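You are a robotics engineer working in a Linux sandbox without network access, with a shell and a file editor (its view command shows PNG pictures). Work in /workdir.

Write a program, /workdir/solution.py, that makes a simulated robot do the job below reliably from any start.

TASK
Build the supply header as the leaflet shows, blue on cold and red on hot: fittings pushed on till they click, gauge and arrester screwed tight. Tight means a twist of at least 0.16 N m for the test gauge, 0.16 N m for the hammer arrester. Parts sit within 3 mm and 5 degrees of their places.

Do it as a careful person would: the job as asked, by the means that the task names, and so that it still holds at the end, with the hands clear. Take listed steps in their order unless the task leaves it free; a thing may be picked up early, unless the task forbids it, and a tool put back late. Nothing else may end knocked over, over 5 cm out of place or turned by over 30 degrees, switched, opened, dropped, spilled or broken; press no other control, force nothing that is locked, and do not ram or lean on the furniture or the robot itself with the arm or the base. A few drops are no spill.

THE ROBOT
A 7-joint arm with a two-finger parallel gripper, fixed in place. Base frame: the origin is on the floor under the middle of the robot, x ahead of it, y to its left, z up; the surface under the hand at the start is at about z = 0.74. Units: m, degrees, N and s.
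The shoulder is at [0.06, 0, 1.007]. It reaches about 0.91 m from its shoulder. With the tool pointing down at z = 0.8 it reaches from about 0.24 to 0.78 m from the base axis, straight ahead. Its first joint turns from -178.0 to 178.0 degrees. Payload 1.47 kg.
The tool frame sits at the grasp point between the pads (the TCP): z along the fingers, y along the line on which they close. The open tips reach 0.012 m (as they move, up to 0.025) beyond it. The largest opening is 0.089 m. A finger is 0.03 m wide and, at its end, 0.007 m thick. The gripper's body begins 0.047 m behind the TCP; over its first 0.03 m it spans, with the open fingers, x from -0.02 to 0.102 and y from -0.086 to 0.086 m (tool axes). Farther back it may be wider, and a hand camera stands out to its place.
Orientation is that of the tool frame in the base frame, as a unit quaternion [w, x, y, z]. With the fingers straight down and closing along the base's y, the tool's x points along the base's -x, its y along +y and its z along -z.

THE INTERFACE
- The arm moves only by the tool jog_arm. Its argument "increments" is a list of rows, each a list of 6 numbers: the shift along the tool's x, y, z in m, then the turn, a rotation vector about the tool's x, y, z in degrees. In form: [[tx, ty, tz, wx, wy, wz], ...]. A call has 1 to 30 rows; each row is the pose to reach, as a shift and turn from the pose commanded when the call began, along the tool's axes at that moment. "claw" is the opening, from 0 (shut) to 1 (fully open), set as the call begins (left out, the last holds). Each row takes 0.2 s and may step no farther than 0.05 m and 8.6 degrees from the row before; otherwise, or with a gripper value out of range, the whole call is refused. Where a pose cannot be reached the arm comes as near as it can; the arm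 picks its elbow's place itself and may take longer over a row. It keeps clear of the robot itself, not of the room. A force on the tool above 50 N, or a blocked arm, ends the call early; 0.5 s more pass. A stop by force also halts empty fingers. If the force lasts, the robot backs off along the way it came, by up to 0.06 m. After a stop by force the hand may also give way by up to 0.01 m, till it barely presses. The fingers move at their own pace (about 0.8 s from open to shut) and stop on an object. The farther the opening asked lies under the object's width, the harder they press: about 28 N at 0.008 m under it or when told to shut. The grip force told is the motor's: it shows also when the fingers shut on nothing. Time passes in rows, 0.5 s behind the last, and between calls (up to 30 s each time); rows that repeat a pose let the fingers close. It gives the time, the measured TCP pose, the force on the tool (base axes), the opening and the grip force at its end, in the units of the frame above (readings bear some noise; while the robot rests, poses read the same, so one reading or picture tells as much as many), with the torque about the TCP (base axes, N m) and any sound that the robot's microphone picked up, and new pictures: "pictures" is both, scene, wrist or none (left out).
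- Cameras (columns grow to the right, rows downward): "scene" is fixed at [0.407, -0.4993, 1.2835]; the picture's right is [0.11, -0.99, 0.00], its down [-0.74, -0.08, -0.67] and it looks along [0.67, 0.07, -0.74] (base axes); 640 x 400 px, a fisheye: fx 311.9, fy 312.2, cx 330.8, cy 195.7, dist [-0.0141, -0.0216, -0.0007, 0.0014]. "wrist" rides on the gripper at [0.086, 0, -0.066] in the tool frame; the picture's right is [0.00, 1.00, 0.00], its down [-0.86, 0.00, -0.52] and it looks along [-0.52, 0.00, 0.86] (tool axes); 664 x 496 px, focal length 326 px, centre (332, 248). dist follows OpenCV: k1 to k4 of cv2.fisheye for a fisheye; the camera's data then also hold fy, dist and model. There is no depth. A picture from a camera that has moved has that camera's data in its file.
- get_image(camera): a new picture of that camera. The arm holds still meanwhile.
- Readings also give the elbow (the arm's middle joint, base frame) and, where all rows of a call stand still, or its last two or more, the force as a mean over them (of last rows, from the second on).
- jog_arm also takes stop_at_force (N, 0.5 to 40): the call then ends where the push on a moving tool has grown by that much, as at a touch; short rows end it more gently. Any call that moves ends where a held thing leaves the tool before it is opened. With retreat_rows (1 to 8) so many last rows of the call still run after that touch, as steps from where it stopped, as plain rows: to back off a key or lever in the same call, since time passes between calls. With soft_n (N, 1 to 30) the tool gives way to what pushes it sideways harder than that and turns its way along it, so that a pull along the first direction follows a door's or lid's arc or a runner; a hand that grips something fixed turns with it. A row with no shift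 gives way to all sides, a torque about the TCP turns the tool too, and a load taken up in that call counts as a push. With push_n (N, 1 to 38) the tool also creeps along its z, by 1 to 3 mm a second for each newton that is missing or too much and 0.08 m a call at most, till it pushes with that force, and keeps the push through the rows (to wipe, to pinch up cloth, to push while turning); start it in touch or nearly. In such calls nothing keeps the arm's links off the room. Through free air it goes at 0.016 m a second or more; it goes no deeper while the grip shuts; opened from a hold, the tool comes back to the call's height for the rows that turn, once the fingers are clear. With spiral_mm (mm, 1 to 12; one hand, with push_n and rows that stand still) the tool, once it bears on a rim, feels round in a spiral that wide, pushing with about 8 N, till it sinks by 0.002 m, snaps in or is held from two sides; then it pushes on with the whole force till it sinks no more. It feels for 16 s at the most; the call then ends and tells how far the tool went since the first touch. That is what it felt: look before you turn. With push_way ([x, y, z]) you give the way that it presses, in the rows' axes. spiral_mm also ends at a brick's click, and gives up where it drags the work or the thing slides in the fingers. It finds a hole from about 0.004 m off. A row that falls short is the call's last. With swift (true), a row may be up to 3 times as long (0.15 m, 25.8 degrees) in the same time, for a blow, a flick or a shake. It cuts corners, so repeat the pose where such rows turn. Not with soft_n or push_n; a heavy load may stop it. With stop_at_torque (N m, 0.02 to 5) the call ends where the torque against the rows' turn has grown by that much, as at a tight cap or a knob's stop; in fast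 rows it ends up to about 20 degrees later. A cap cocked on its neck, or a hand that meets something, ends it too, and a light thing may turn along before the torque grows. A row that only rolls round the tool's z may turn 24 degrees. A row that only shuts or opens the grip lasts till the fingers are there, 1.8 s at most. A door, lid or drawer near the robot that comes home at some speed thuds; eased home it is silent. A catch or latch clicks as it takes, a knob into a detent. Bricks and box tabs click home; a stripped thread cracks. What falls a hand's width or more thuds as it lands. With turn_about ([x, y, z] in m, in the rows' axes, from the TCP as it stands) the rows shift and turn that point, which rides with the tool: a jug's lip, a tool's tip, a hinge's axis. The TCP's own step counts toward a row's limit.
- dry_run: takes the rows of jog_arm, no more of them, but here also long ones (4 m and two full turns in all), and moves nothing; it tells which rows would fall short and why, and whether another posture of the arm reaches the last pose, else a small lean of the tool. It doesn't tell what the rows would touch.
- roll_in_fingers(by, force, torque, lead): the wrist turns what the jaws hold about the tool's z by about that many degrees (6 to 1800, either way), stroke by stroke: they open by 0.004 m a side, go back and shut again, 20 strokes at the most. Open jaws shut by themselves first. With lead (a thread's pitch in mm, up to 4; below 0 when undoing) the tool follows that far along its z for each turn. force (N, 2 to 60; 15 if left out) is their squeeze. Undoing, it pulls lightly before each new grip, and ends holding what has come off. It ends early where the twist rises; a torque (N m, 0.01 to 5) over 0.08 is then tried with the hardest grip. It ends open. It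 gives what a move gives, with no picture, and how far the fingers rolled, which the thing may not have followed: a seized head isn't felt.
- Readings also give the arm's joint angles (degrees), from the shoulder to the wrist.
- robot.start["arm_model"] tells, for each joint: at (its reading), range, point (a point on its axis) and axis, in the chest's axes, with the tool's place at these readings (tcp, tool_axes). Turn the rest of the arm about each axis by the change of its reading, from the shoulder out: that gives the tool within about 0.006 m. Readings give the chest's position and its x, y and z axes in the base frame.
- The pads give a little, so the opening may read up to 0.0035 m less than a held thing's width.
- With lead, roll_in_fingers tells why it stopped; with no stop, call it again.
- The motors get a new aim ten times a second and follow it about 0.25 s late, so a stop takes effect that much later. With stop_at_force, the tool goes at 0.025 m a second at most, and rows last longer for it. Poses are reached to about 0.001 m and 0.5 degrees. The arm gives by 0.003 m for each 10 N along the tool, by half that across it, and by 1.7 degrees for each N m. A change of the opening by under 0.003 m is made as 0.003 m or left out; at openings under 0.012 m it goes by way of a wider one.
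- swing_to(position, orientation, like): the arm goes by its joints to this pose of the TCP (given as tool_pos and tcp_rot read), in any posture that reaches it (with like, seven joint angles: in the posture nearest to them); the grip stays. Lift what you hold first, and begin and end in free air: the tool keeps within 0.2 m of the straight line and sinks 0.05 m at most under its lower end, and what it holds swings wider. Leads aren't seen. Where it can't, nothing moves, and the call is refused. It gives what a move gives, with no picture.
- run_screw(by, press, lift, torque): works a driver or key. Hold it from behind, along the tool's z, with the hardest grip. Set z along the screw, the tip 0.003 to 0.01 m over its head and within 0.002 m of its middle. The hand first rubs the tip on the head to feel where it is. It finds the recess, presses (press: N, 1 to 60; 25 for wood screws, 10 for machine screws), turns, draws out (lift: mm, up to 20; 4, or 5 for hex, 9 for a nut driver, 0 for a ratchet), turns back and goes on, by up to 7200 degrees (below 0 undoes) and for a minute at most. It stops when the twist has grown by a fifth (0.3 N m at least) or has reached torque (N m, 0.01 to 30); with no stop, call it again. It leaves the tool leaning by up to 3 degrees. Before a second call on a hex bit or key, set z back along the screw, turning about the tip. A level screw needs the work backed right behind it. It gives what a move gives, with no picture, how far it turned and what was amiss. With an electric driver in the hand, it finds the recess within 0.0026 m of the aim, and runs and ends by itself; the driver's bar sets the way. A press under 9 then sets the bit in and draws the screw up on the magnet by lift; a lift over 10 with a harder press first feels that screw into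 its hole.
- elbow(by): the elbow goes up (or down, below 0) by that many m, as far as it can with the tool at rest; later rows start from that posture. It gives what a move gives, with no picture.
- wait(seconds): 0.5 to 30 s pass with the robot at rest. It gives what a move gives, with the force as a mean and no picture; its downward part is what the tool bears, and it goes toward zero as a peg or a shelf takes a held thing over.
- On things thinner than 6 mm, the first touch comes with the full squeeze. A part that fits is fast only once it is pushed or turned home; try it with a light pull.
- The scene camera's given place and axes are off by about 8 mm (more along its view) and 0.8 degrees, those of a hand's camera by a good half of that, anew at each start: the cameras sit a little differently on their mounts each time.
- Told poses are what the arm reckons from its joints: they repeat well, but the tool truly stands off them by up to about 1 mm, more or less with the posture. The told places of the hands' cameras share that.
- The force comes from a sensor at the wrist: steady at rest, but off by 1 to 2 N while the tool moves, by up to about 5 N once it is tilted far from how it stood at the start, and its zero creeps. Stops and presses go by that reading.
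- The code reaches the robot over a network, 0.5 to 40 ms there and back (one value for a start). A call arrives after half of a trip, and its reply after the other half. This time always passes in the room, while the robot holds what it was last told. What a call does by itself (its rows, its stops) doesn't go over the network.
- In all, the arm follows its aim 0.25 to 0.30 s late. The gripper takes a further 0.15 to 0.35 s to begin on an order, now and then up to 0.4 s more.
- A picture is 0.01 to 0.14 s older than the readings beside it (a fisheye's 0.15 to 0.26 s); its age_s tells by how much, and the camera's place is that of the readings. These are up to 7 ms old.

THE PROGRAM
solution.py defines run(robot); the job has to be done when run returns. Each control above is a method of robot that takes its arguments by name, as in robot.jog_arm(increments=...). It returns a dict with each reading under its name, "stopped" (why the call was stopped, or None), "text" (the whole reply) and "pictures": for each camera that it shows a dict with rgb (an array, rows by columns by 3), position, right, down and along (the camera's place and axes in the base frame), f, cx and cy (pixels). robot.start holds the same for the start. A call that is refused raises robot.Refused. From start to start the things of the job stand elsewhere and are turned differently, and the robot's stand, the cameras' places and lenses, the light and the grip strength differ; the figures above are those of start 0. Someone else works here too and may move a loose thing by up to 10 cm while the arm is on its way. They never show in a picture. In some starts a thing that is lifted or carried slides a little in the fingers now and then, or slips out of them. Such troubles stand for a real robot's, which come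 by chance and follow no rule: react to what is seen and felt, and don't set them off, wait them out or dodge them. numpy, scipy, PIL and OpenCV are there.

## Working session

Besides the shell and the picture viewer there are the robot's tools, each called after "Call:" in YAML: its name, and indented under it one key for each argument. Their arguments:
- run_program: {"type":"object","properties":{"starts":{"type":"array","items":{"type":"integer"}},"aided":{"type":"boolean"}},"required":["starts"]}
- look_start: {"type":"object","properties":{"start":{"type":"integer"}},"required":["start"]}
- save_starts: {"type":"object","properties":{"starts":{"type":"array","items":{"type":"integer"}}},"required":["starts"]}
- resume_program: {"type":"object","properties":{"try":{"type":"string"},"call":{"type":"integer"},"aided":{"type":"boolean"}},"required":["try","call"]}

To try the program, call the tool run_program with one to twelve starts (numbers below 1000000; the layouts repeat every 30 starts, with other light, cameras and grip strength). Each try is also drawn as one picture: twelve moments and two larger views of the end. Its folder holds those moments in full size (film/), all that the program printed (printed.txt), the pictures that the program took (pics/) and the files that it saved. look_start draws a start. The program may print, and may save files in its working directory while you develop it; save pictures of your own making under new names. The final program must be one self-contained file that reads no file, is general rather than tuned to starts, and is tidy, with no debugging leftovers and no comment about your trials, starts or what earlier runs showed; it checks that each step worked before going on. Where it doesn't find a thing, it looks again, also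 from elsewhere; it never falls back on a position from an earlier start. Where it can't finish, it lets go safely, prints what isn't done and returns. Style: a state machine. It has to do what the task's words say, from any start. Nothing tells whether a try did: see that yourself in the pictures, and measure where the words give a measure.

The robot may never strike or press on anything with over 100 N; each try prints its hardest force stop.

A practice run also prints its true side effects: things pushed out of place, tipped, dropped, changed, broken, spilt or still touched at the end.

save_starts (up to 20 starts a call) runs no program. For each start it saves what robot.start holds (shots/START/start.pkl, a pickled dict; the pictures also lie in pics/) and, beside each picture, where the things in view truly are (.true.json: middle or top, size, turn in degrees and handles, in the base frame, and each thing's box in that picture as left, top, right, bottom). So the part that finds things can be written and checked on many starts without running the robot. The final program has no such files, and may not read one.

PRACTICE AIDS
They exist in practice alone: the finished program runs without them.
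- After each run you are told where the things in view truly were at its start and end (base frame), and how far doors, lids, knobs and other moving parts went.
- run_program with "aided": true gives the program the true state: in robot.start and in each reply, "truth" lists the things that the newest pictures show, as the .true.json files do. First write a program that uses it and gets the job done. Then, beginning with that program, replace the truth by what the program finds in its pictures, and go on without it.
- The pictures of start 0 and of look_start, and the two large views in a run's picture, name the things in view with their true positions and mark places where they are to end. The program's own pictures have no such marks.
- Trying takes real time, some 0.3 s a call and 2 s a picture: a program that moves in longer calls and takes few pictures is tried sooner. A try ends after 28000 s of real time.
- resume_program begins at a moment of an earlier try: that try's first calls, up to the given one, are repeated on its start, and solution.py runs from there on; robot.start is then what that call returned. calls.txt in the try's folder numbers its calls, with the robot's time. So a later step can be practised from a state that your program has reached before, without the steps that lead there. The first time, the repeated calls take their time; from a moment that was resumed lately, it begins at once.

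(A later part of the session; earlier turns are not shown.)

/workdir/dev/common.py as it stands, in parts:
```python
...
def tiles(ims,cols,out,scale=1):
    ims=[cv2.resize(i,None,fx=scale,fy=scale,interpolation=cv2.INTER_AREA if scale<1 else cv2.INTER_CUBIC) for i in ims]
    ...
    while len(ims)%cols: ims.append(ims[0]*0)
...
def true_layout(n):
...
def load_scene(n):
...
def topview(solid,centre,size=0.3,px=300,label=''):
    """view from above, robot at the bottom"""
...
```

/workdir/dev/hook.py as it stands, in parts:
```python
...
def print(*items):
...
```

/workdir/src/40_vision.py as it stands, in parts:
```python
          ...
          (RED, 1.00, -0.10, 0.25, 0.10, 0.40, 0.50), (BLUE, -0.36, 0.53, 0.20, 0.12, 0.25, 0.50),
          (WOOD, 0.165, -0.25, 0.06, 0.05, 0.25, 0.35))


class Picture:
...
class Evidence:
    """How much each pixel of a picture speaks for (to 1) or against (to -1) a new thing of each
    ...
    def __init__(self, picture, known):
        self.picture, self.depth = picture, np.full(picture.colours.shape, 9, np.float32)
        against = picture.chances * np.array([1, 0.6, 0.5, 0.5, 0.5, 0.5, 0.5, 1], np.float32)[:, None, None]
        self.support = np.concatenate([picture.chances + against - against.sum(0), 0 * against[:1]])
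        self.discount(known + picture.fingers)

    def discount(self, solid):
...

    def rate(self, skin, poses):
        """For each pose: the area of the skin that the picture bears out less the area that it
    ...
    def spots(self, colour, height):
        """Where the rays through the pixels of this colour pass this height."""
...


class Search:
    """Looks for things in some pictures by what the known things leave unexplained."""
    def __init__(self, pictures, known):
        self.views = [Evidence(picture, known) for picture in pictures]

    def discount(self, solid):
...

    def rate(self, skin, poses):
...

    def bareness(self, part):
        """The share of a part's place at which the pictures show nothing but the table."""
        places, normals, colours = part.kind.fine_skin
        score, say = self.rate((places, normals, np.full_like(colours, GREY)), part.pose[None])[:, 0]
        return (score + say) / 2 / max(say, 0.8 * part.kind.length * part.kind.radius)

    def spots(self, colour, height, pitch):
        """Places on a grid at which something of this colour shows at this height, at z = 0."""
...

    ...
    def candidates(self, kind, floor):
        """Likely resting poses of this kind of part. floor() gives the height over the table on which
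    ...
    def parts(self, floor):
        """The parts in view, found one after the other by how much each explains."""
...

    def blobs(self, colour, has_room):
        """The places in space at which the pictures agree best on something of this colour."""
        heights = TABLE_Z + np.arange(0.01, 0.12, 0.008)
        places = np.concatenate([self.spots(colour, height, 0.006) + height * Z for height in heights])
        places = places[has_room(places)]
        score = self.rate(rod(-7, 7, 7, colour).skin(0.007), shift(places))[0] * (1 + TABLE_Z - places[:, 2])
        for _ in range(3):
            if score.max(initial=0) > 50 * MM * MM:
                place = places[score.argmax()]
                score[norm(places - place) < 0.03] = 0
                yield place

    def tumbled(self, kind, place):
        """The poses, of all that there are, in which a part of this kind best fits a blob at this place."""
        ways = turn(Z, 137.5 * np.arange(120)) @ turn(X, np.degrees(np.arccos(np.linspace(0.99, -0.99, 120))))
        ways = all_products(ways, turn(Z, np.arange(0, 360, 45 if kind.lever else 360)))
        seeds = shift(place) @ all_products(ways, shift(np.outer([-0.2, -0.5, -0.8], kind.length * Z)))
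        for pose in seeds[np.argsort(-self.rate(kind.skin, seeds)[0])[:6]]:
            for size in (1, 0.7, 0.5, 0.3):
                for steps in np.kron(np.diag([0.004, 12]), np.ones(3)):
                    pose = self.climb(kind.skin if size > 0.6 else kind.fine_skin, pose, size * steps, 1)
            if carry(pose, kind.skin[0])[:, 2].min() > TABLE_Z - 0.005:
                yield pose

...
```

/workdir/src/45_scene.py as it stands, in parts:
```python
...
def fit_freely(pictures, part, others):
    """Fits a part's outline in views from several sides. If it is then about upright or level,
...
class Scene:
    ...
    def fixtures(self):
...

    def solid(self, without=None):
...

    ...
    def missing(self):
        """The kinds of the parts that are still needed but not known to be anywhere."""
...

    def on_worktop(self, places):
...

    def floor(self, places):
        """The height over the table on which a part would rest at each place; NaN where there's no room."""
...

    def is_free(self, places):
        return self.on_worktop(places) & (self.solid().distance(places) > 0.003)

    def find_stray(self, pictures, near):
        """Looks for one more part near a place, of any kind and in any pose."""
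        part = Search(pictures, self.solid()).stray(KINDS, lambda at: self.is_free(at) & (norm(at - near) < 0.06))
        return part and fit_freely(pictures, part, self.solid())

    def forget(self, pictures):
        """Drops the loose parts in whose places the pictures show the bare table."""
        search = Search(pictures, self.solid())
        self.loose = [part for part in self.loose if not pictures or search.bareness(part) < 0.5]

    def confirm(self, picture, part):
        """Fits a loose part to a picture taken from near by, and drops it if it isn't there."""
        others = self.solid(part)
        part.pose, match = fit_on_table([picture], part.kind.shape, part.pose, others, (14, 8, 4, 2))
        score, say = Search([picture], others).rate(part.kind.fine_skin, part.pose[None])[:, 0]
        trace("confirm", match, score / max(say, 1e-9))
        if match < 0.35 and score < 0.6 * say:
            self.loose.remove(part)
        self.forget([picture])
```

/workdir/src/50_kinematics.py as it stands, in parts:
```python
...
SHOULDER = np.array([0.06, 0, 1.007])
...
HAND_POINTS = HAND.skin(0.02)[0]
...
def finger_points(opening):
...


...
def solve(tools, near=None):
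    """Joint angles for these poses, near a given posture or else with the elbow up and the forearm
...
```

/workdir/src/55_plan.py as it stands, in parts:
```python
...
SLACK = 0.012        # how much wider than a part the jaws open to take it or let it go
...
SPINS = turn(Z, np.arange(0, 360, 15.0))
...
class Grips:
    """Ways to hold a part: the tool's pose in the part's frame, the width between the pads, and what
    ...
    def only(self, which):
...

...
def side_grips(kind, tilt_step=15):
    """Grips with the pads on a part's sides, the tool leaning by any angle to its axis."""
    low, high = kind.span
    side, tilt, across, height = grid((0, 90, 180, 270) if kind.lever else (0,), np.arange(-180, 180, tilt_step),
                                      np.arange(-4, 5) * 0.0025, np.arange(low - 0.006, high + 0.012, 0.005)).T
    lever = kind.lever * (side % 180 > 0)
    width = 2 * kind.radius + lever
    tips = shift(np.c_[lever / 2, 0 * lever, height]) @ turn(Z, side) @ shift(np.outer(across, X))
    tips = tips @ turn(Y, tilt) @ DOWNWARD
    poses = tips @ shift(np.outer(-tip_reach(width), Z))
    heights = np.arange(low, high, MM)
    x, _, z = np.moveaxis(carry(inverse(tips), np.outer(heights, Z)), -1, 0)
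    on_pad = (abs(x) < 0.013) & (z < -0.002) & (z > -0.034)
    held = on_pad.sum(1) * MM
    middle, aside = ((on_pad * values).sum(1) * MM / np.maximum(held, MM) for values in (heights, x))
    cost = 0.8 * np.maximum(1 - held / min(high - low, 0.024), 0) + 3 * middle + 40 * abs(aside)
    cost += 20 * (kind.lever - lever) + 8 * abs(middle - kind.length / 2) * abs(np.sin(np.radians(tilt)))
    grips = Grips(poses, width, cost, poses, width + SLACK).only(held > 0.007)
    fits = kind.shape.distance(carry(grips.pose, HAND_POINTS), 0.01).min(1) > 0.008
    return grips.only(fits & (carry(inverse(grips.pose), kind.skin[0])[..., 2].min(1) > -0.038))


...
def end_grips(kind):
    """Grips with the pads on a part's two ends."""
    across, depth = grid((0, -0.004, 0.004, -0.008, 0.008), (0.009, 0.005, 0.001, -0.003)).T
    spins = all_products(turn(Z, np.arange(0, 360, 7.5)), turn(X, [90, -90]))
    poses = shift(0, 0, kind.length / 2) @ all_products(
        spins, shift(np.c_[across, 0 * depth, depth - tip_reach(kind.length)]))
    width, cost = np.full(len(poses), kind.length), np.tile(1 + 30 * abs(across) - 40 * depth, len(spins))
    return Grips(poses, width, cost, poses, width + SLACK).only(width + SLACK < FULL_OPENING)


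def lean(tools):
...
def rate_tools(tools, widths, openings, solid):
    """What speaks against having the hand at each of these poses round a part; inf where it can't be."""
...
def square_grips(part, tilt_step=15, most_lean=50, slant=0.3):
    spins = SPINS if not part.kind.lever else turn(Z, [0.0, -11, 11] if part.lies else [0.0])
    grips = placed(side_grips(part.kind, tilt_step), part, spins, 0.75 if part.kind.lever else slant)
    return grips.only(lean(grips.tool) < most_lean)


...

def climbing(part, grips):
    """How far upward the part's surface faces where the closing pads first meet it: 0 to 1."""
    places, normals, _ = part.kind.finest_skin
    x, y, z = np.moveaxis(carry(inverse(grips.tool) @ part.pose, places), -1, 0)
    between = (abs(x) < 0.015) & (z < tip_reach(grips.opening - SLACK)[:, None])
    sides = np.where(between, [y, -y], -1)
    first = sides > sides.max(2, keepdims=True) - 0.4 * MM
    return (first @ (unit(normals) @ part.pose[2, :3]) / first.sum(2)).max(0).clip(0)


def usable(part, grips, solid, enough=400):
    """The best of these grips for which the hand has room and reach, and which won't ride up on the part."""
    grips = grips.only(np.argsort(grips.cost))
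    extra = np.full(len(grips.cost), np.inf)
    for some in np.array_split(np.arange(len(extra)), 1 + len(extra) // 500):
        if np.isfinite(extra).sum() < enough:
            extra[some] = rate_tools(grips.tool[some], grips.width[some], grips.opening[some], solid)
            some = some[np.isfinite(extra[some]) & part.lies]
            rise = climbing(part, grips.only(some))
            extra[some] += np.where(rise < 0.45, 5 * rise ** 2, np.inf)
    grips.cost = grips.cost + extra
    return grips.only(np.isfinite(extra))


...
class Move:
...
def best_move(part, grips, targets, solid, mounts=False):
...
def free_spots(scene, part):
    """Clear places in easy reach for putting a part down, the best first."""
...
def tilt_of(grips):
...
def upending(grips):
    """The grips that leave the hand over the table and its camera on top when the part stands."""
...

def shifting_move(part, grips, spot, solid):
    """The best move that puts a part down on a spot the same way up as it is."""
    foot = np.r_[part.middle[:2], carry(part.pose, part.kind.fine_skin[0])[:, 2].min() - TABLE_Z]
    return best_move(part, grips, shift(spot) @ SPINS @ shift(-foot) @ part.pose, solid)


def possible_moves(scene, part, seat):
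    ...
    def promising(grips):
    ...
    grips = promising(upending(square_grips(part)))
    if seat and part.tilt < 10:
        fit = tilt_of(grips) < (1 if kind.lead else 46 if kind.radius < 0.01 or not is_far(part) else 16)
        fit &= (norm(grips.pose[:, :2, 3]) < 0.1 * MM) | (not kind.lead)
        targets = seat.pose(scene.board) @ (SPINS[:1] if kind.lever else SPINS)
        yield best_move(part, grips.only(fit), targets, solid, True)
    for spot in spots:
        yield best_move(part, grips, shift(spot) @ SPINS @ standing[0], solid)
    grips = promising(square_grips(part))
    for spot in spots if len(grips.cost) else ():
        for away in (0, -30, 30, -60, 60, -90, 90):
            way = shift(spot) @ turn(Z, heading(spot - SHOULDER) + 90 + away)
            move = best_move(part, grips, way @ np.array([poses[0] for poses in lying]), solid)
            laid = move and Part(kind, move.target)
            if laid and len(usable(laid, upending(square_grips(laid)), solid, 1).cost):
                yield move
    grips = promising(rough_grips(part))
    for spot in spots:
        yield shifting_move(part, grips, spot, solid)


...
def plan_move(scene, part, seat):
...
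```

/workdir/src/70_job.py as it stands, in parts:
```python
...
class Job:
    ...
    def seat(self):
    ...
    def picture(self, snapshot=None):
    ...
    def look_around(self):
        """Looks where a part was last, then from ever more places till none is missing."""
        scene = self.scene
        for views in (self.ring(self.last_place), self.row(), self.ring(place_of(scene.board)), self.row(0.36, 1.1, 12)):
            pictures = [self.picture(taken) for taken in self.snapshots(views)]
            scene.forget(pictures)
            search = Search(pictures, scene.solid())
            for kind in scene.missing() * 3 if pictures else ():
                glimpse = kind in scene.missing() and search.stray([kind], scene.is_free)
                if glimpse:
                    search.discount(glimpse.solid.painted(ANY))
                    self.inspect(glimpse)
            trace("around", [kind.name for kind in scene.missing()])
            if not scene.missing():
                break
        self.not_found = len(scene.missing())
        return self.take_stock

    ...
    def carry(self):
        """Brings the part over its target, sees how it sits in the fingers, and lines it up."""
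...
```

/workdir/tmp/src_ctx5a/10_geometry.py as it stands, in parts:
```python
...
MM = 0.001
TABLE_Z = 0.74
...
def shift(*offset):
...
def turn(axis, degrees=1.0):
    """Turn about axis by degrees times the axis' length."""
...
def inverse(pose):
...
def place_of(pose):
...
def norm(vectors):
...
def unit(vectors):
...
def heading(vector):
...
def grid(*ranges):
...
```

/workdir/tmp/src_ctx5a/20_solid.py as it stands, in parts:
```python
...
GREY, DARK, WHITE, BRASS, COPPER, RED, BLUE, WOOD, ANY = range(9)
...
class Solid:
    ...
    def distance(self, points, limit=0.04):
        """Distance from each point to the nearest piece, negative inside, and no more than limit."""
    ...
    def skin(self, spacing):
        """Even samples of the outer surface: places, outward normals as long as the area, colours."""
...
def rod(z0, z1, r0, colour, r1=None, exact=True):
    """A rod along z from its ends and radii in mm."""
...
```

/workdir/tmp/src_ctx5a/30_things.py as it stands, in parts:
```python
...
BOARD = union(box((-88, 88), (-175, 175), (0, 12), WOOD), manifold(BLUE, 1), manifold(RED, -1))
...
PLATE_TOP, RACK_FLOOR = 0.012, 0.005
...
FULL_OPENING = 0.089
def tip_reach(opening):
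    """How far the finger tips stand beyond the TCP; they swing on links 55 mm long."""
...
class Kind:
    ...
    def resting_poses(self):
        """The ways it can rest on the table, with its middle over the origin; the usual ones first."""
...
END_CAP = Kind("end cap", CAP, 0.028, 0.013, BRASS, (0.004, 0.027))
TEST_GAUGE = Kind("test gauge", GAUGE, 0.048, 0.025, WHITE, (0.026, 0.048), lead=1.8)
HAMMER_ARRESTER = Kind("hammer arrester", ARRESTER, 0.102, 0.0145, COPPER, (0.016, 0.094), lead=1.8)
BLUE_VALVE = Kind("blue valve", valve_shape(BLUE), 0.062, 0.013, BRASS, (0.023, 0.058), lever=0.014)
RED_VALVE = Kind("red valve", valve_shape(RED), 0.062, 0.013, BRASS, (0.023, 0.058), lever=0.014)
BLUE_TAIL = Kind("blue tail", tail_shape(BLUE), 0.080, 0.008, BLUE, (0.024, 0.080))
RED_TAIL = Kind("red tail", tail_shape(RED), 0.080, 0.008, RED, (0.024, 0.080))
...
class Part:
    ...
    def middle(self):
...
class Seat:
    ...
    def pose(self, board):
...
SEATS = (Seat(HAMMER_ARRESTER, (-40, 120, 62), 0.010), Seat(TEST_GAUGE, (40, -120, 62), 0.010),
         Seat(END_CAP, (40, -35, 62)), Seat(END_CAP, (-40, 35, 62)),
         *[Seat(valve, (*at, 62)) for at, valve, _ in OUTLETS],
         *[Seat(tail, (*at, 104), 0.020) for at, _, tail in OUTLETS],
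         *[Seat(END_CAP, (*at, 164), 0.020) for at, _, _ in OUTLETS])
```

View /workdir/tmp/a.png

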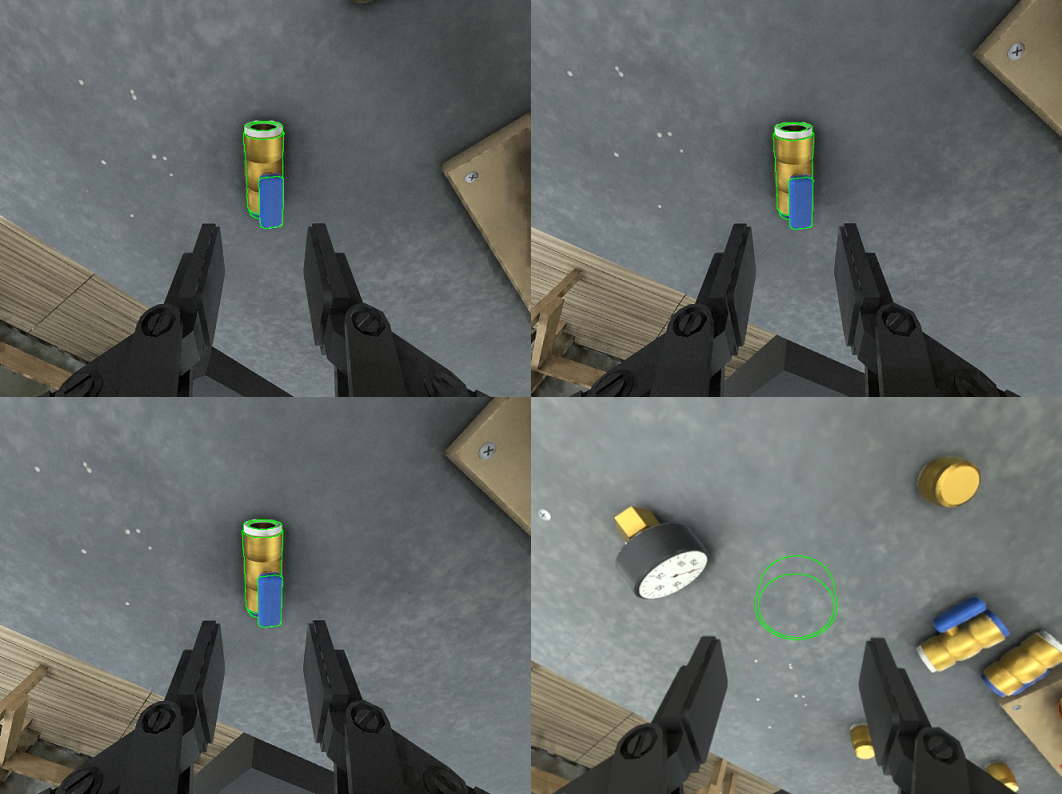

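```bash
cd /workdir
cat > dev/ed.py <<'EOF'
def sub(path, old, new, count=1):
    path = "/workdir/" + path
    s = open(path).read()
    assert s.count(old) >= 1, (path, old)
    open(path, "w").write(s.replace(old, new, count))
def between(path, start, end, new):
    path = "/workdir/" + path
    s = open(path).read(); i = s.index(start); j = s.index(end, i + 1) if end else len(s)
    open(path, "w").write(s[:i] + new + s[j:])
G,B,T,V,S,K,P,A,J = ("src/" + n + ".py" for n in "10_geometry 20_solid 30_things 40_vision 45_scene 50_kinematics 55_plan 60_arm 70_job".split())
EOF
cd dev; python - <<'EOF'
from ed import *
# vision
sub(V, '''        self.discount(known + picture.fingers)
''', '''        self.support[:, -HAND_ROWS:] = 0
        self.discount(known + picture.fingers)
''')
sub(V, '''          (WOOD, 0.165, -0.25, 0.06, 0.05, 0.25, 0.35))
''', '''          (WOOD, 0.165, -0.25, 0.06, 0.05, 0.25, 0.35))
HAND_ROWS = 12       # the lowest rows of a picture show the hand's own body
''')
sub(V, '''        self.views = [Evidence(picture, known) for picture in pictures]
''', '''        self.known, self.views = known, [Evidence(picture, known) for picture in pictures]
''')
between(V, "    def blobs(self", "    def tumbled(", '''    def blobs(self, colour, region):
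        """The places in free space at which the pictures agree best on something of this colour."""
        heights = TABLE_Z + np.arange(0.01, 0.12, 0.008)
        places = np.concatenate([self.spots(colour, height, 0.006) + height * Z for height in heights])
        places = places[region(places) & (self.known.distance(places) > 0.003)]
        score = self.rate(rod(-7, 7, 7, colour).skin(0.007), shift(places))[0] * (1 + TABLE_Z - places[:, 2])
        for _ in range(3):
            if score.max(initial=0) > 50 * MM * MM:
                place = places[score.argmax()]
                score[norm(places - place) < 0.03] = 0
                yield place

''')
between(V, "            if carry(pose, kind.skin[0])[:, 2].min() > TABLE_Z - 0.005:", None, '''            yield Part(kind, pose)

    def stray(self, weights, region, floor):
        """The part, in any pose, that the pictures bear out best; None if none will do. weights tells
        how likely each kind is, region() whether places are to be looked at."""
        colours = {BRASS, *(kind.colour for kind in weights)}
        blobs = {colour: list(self.blobs(colour, region)) for colour in colours}
        best, most = None, 0
        for kind, weight in weights.items():
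            resting = list(self.candidates(kind, lambda spots: np.where(region(spots), floor(spots), np.nan)))
            places = [place for colour in {kind.colour, BRASS} for place in blobs[colour]]
            for part in resting + [part for place in places for part in self.tumbled(kind, place)]:
                score, say = self.rate(kind.fine_skin, part.pose[None])[:, 0]
                merit = score * weight * (1.08 if part in resting else 1)
                if (merit > most and score > max(0.4 * say, 0.5 * kind.length * kind.radius)
                        and self.known.distance(carry(part.pose, kind.skin[0])).min() > -0.005):
                    best, most = part, merit
        return best


''')
# scene
between(S, "    def is_free(self", "    def confirm(", '''    def find_stray(self, pictures, near):
        """Looks for one more part near a place, in any pose, and most likely of a kind that is missing."""
        weights = {seat.kind: 1 if seat.kind in self.missing() else 0.7 for seat in SEATS[len(self.mounted):]}
        part = Search(pictures, self.solid()).stray(weights, lambda at: norm((at - near)[:, :2]) < 0.06, self.floor)
        return part and fit_freely(pictures, part, self.solid())

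    def forget(self, pictures):
        """Drops the loose parts in whose places the pictures show the bare table."""
        search = Search(pictures, self.fixtures())
        self.loose = [part for part in self.loose if not pictures or search.bareness(part) < 0.75]

''')
sub(V, "/ max(say, 0.8 * part.kind.length * part.kind.radius)", "/ max(say, 1.2 * part.kind.length * part.kind.radius)")
sub(J, "search.stray([kind], scene.is_free)", "search.stray({kind: 1}, scene.on_worktop, scene.floor)")
# planner
sub(P, '''    on_pad = (abs(x) < 0.013) & (z < -0.002) & (z > -0.034)
''', '''    margin = 0.002 if kind.radius > 0.01 else 0.001
    on_pad = (abs(x) < 0.015 - margin) & (z < -margin) & (z > -0.034)
''')
sub(P, "grid((0, -0.004, 0.004, -0.008, 0.008), (0.009, 0.005, 0.001, -0.003)).T", "grid(np.arange(-3, 4) * 0.004, (0.009, 0.005, 0.001, -0.003)).T")
sub(P, "return Grips(poses, width, cost, poses, width + SLACK).only(width + SLACK < FULL_OPENING)", "return Grips(poses, width, cost, poses, np.minimum(width + SLACK, FULL_OPENING)).only(width < FULL_OPENING - 0.008)")
sub(P, '''def shifting_move(part, grips, spot, solid):
    """The best move that puts a part down on a spot the same way up as it is."""
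    foot = np.r_[part.middle[:2], carry(part.pose, part.kind.fine_skin[0])[:, 2].min() - TABLE_Z]
    return best_move(part, grips, shift(spot) @ SPINS @ shift(-foot) @ part.pose, solid)
''', '''def grounded(part):
    """The part's pose, the same way up, on the table at the origin and with its top towards -y."""
    foot = np.r_[part.middle[:2], carry(part.pose, part.kind.fine_skin[0])[:, 2].min() - TABLE_Z]
    return turn(Z, -90 - heading(part.pose[:3, 2])) @ shift(-foot) @ part.pose


def shifting_move(part, grips, spot, solid):
    """The best move that puts a part down on a spot the same way up as it is."""
    return best_move(part, grips, shift(spot) @ SPINS @ grounded(part), solid)
''')
sub(P, '''    grips = promising(square_grips(part))
''', '''    grips = promising(square_grips(part))
    lying = np.array([poses[0] for poses in lying] + [grounded(part)] * bool(part.lies))
''')
sub(P, "way @ np.array([poses[0] for poses in lying]), solid)", "way @ lying, solid)")
EOF
cat > t14.py <<'EOF'
# planner on dropped parts that have rolled against things: t14.py seed count
from common import *
rng=np.random.default_rng(int(sys.argv[1])); fails=[]; AB={END_CAP:'c',TEST_GAUGE:'G',HAMMER_ARRESTER:'A',BLUE_VALVE:'v',RED_VALVE:'v',BLUE_TAIL:'t',RED_TAIL:'t'}
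def ground(k,P,sc):
    pts=carry(P,k.fine_skin[0]); return shift(0,0,TABLE_Z-pts[:,2].min())@P
def make(rng):
    n=int(rng.integers(30)); sc=load_scene(n); parts=true_layout(n)[1]
    i=int(rng.choice(16,p=np.array([2.5,1.2,1,1,2.5,2.5,2.5,2.5,1,1,1,1,1,1,1,1])/23.7)); k=SEATS[i].kind
    for s in SEATS[:i+1]: parts.remove(min([p for p in parts if p.kind is s.kind],key=lambda p:norm(p.middle-place_of(sc.board))))
    sc.loose=parts; sc.mounted=[Part(s.kind,s.pose(sc.board)) for s in SEATS[:i]]; solid=sc.solid(); solid=solid.only(place_of(solid.frame)[:,2]>TABLE_Z)
    while True:
        R=k.resting_poses(); u=rng.random()
        P=R[0][0] if u<0.07 and k.length<0.07 else R[-1][0] if u<0.14 and k.length<0.07 else R[1+rng.integers(len(R)-2)][0]
        if k.lever and u>0.75: P=P@turn(Z,rng.choice([101,-79,-101,79]))
        if k is TEST_GAUGE and u>0.3: P=turn(X,62)@shift(0,0,-0.024)
        at=carry(sc.board,np.array([[rng.uniform(-0.25,0.2),rng.uniform(-0.4,0.4),0]]))[0]*[1,1,0]
        P=shift(at)@ground(k,turn(Z,rng.uniform(0,360))@P,sc); on=BOARD.only([0]).at(sc.board).distance(carry(P,k.fine_skin[0])*[1,1,0]+[0,0,TABLE_Z+0.005]).max()<0
        if on: P=shift(0,0,PLATE_TOP+0.0003)@P
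        gap=lambda P:solid.distance(carry(P,k.fine_skin[0])).min()
        if gap(P)<0: continue
        way=unit(np.cross(P[:3,2],Z)) if Part(k,P).lies else unit(rng.normal(size=3)*[1,1,0]); way=way*rng.choice([-1,1]); touch=False; align=rng.random()<0.6
        for _ in range(int(rng.uniform(0,90))):
            m=shift(Part(k,P).middle); opts=[shift(0.002*way)@m@turn(Z,a)@inverse(m)@P for a in ((0,3,-3,6,-6) if align else (0,))]
            ok=[Q for Q in opts if gap(Q)>0]
            if not ok: touch=True; break
            P=ok[0]
        p=Part(k,P)
        if sc.on_worktop(p.middle[None])[0] and (touch or on or rng.random()<0.3): break
    sc.loose.append(p); return n,i,sc,p,touch,on
def play(sc,p,i):
    out=[]
    for _ in range(5):
        m=plan_move(sc,p,SEATS[i])
        if not m: return out+['FAIL']
        out.append(f"{lean(m.grip.tool):.0f}{'e' if abs(m.grip.pose[2,1])>0.9 else ''}{'>' if m.mounts else '^' if Part(p.kind,m.target).tilt<10 else '_'}")
        if m.mounts: return out
        sc.loose.remove(p); p=Part(p.kind,m.target); sc.loose.append(p)
    return out+['LOOP']
if __name__=='__main__':
    ims=[]; N=int(sys.argv[2]); stat={}
    for t in range(N):
        n,i,sc,p,touch,on=make(np.random.default_rng([int(sys.argv[1]),t])); solid=sc.solid(); out=play(sc,p,i); bad=out[-1] in('FAIL','LOOP')
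        s=stat.setdefault((AB[p.kind],'on' if on else 'touch' if touch else 'free'),[0,0]); s[0]+=bad; s[1]+=1
        if bad: print(t,n,i,p.kind.name,carry(inverse(sc.board),p.middle[None])[0].round(3),round(p.tilt),*out,flush=True); ims.append(topview(solid,p.middle,0.24,200,f'{t} {AB[p.kind]} {len(out)}'))
    print(sorted(stat.items()))
    if ims: tiles(ims,6,f'/workdir/tmp/f{sys.argv[1]}.png')
EOF
export OMP_NUM_THREADS=1 OPENBLAS_NUM_THREADS=1; (timeout 570 python t14.py 1 90 > ../tmp/o1 2>&1 &); timeout 570 python t14.py 2 90 > ../tmp/o2 2>&1; sleep 20; cat ../tmp/o1 ../tmp/o2
```

```text
0 14 14 end cap [-0.011 -0.123  0.025] 90 FAIL
5 24 14 end cap [0.159 0.311 0.013] 90 FAIL
34 8 7 red valve [-0.239  0.377  0.013] 90 0e_ 0e_ 0e_ 0e_ 0e_ LOOP
49 25 4 blue valve [ 0.052 -0.344  0.031] 180 7_ 0_ 0_ 0_ 0_ LOOP
50 26 7 red valve [-0.101  0.139  0.013] 90 16e_ 0e_ 0e_ 0e_ 0e_ LOOP
57 7 15 end cap [0.01  0.043 0.025] 90 FAIL
79 8 6 red valve [-0.121 -0.057  0.013] 90 0e_ 0e_ 0e_ 0e_ 0e_ LOOP
[(('A', 'free'), [0, 4]), (('A', 'touch'), [0, 6]), (('G', 'free'), [0, 1]), (('G', 'touch'), [0, 3]), (('c', 'free'), [0, 6]), (('c', 'on'), [2, 3]), (('c', 'touch'), [1, 14]), (('t', 'free'), [0, 8]), (('t', 'touch'), [0, 2]), (('v', 'free'), [1, 21]), (('v', 'touch'), [3, 22])]
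1 8 12 end cap [ 0.309 -0.385  0.013] 90 FAIL
8 15 0 hammer arrester [ 0.103 -0.124  0.015] 90 FAIL
20 9 15 end cap [-0.008  0.095  0.025] 90 FAIL
22 13 6 red valve [0.051 0.239 0.031] 180 15_ 0_ 0_ 0_ 0_ LOOP
23 21 6 red valve [0.095 0.186 0.013] 90 7e_ 0e_ 0e_ 0e_ 0e_ LOOP
24 16 6 red valve [0.149 0.286 0.013] 90 FAIL
39 19 13 end cap [-0.005  0.093  0.025] 90 FAIL
48 2 5 blue valve [-0.121 -0.404  0.031] 180 0_ 0_ 0_ 0_ 0_ LOOP
53 3 7 red valve [-0.035  0.244  0.031] 180 0_ 0_ 0_ 0_ 0_ LOOP
55 12 15 end cap [0.068 0.098 0.025] 90 FAIL
83 10 6 red valve [ 0.172 -0.224  0.031] 180 8_ 0_ 0_ 0_ 0_ LOOP
87 23 4 blue valve [-0.237  0.026  0.031] 180 8_ 0_ 0_ 0_ 0_ LOOP
[(('A', 'free'), [0, 3]), (('A', 'touch'), [1, 7]), (('G', 'free'), [0, 2]), (('G', 'touch'), [0, 1]), (('c', 'free'), [1, 9]), (('c', 'on'), [3, 3]), (('c', 'touch'), [0, 9]), (('t', 'free'), [0, 6]), (('t', 'touch'), [0, 7]), (('v', 'free'), [4, 15]), (('v', 'on'), [0, 1]), (('v', 'touch'), [3, 27])]
```

```bash
cd /workdir/dev; export OMP_NUM_THREADS=1; python - <<'EOF'
import sys; sys.argv=['',1,0]
from t14 import *
n,i,sc,p,_,_=make(np.random.default_rng([1,34])); solid=sc.solid(p); spot=next(free_spots(sc,p))
print(p.pose[2,:3])
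for away in (0,90,180,270):
    q=Part(p.kind,shift(spot)@turn(Z,heading(spot-SHOULDER)+90+away)@grounded(p))
    g=square_grips(q); u=upending(g); r=rate_tools(u.tool,u.width,u.opening,solid); ok=np.isfinite(r)
    pts=np.array([carry(t,finger_points(o)+(tip_reach(w)-tip_reach(o))*Z)[:,2].min()-TABLE_Z for t,o,w in zip(u.tool,u.opening,u.width)])
    print(away,len(g.cost),len(u.cost),(pts>0.0018).sum(),ok.sum(),np.sort(climbing(q,u.only(ok)))[:5] if ok.any() else '',np.sort(pts)[-5:],len(usable(q,g,solid).cost))
EOF
python - <<'EOF'
import cv2,numpy as np
a,b=[cv2.imread(f'/workdir/tmp/f{i}.png') for i in (1,2)]; cv2.imwrite('/workdir/tmp/a.png',np.vstack([a,b]))
EOF
```

```text
[ 0.9272 -0.3746  0.    ]
0 1478 207 0 0  [0.0003 0.0003 0.0003 0.0003 0.0003] 18
90 1478 207 0 0  [0.0003 0.0003 0.0003 0.0003 0.0003] 36
180 1478 207 0 0  [0.0003 0.0003 0.0003 0.0003 0.0003] 18
270 1478 207 0 0  [0.0003 0.0003 0.0003 0.0003 0.0003] 36
```

View /workdir/tmp/a.png

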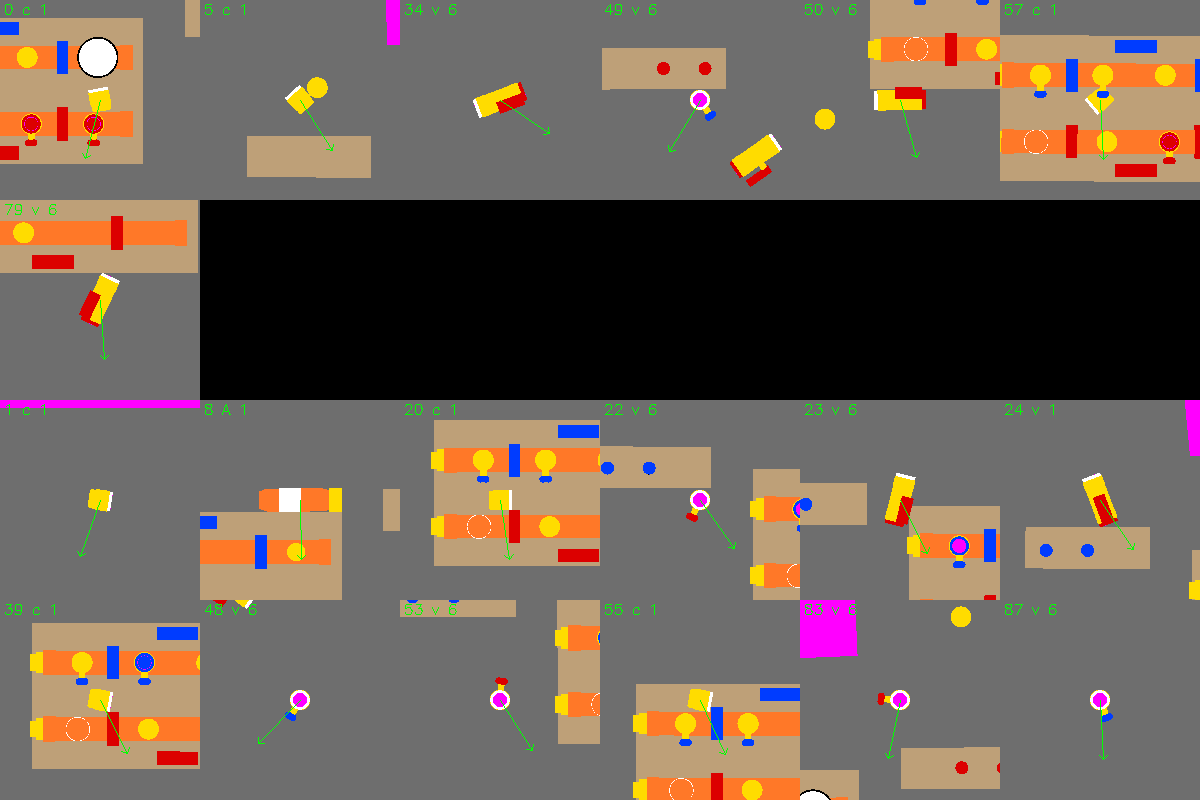

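```bash
cd /workdir/dev; export OMP_NUM_THREADS=1; python - <<'EOF'
from ed import *
sub(P, '''    spins = SPINS if not part.kind.lever else turn(Z, [0.0, -11, 11] if part.lies else [0.0])
''', '''    level = (heading(part.pose[2]) + 45) % 90 - 45
    spins = SPINS if not part.kind.lever else turn(Z, [0.0, level] if part.lies else [0.0])
''')
sub(P, '''    grips = promising(square_grips(part))
''', '''    grips = square_grips(part)
    grips = promising(grips.only(part.lies | (abs(tilt_of(grips) - 90) < 62)))
''')
sub(P, '''            some = some[np.isfinite(extra[some]) & part.lies]
            rise = climbing(part, grips.only(some))
            extra[some] += np.where(rise < 0.45, 5 * rise ** 2, np.inf)
''', '''            some = some[np.isfinite(extra[some]) & part.lies]
            extra[some] += awkwardness(part, grips.only(some))
''')
between(P, "def climbing(part, grips):", "def usable(", '''def awkwardness(part, grips):
    """What speaks against closing the jaws on a lying part: that its surface faces upward where they
    first meet it, so that they would ride up. inf if it does so much, or if they aren't clear of it."""
    places, normals, _ = part.kind.finest_skin
    x, y, z = np.moveaxis(carry(inverse(grips.tool) @ part.pose, places), -1, 0)
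    between = (abs(x) < 0.015) & (z < tip_reach(grips.width)[:, None])
    sides = np.where(between, [y, -y], -1)
    first = sides > sides.max(2, keepdims=True) - 0.4 * MM
    rise = (first @ (unit(normals) @ part.pose[2, :3]) / first.sum(2)).max(0).clip(0)
    return np.where((rise < 0.45) & (sides.max((0, 2)) < grips.opening / 2 - 0.002), 5 * rise ** 2, np.inf)


''')
EOF
cat > t15.py <<'EOF'
import sys; sys.argv=['',1,0]
from t14 import *
rng=np.random.default_rng(0)
for seed,t in ((1,34),(1,49),(2,22),(2,23)):
    n,i,sc,p,_,_=make(np.random.default_rng([seed,t])); print(seed,t,play(sc,p,i))
for seed,t in ((1,0),(1,57),(2,20),(2,39),(2,55),(2,8),(2,24),(1,5)):
    n,i,sc,p,_,_=make(np.random.default_rng([seed,t])); solid=sc.solid(p); N=200000; k=p.kind
    R=np.tile(np.eye(4),(N,1,1)); R[:,:3,:3]=Rotation.random(N,random_state=1).as_matrix(); R=R[lean(R)<75]
    c=abs(R[:,:3,1]@p.pose[:3,2]); w=c*k.length+np.sqrt(1-c*c)*2*k.radius; ok=((c<0.35)|(c>0.93))&(w<0.08); R,w=R[ok],w[ok]; M=len(R)
    off=np.c_[rng.uniform(-0.012,0.012,M),rng.uniform(-0.001,0.001,M),rng.uniform(0.001,0.012,M)-tip_reach(w)]
    T=shift(p.middle+np.outer(rng.uniform(-1,1,M)*(k.length/2-0.012)*(c[ok]<0.5),p.pose[:3,2]))@R@shift(off)
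    fp=np.array([carry(a,finger_points(b+0.006)) for a,b in zip(T,w)]); fg=solid.distance(fp,0.01).min(1); a=fg>0.001
    hg=solid.distance(carry(T[a],HAND_POINTS),0.01).min(1); q=solve(T[a]); r=np.isfinite(q[:,0])
    print(seed,t,M,'fingers ok',a.sum(),'hand ok',(hg>0.002).sum(),'reach',((hg>0.002)&r).sum(),'leans',np.sort(lean(T[a][(hg>0.002)&r]))[::max(1,((hg>0.002)&r).sum()//5)].round())
EOF
python t15.py
```

```text
1 34 ['30^', '0>']
1 49 ['7_', '0_', '0_', '0_', '0_', 'LOOP']
2 22 ['15_', '0_', '0_', '0_', '0_', 'LOOP']
2 23 ['7e_', '30^', '0>']
1 0 27944 fingers ok 123 hand ok 0 reach 0 leans []
1 57 28393 fingers ok 1 hand ok 0 reach 0 leans []
2 20 28374 fingers ok 36 hand ok 0 reach 0 leans []
2 39 28314 fingers ok 33 hand ok 0 reach 0 leans []
2 55 28312 fingers ok 41 hand ok 1 reach 0 leans []
2 8 22561 fingers ok 223 hand ok 199 reach 136 leans [ 2. 11. 14. 16. 21. 55.]
2 24 27892 fingers ok 845 hand ok 627 reach 4 leans [35. 37. 38. 56.]
1 5 28189 fingers ok 984 hand ok 818 reach 0 leans []
```

```bash
cd /workdir; ls runs/020_start41/ runs/020_start41/film | head -40; python -c "
import cv2,glob
f=sorted(glob.glob('runs/020_start41/film/*')); print([ (x[-20:],cv2.imread(x).shape) for x in f][:3])"
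```

```text
runs/020_start41/:
calls.txt
film
film.png
log.pkl
pics
printed.txt
solution.py
states.pkl
trace.txt

runs/020_start41/film:
00_0s.png
01_25s.png
02_83s.png
03_110s.png
04_170s.png
05_308s.png
06_504s.png
07_625s.png
08_858s.png
09_1057s.png
10_1369s.png
11_1457s.png
[('art41/film/00_0s.png', (400, 640, 3)), ('rt41/film/01_25s.png', (400, 640, 3)), ('rt41/film/02_83s.png', (400, 640, 3))]
```

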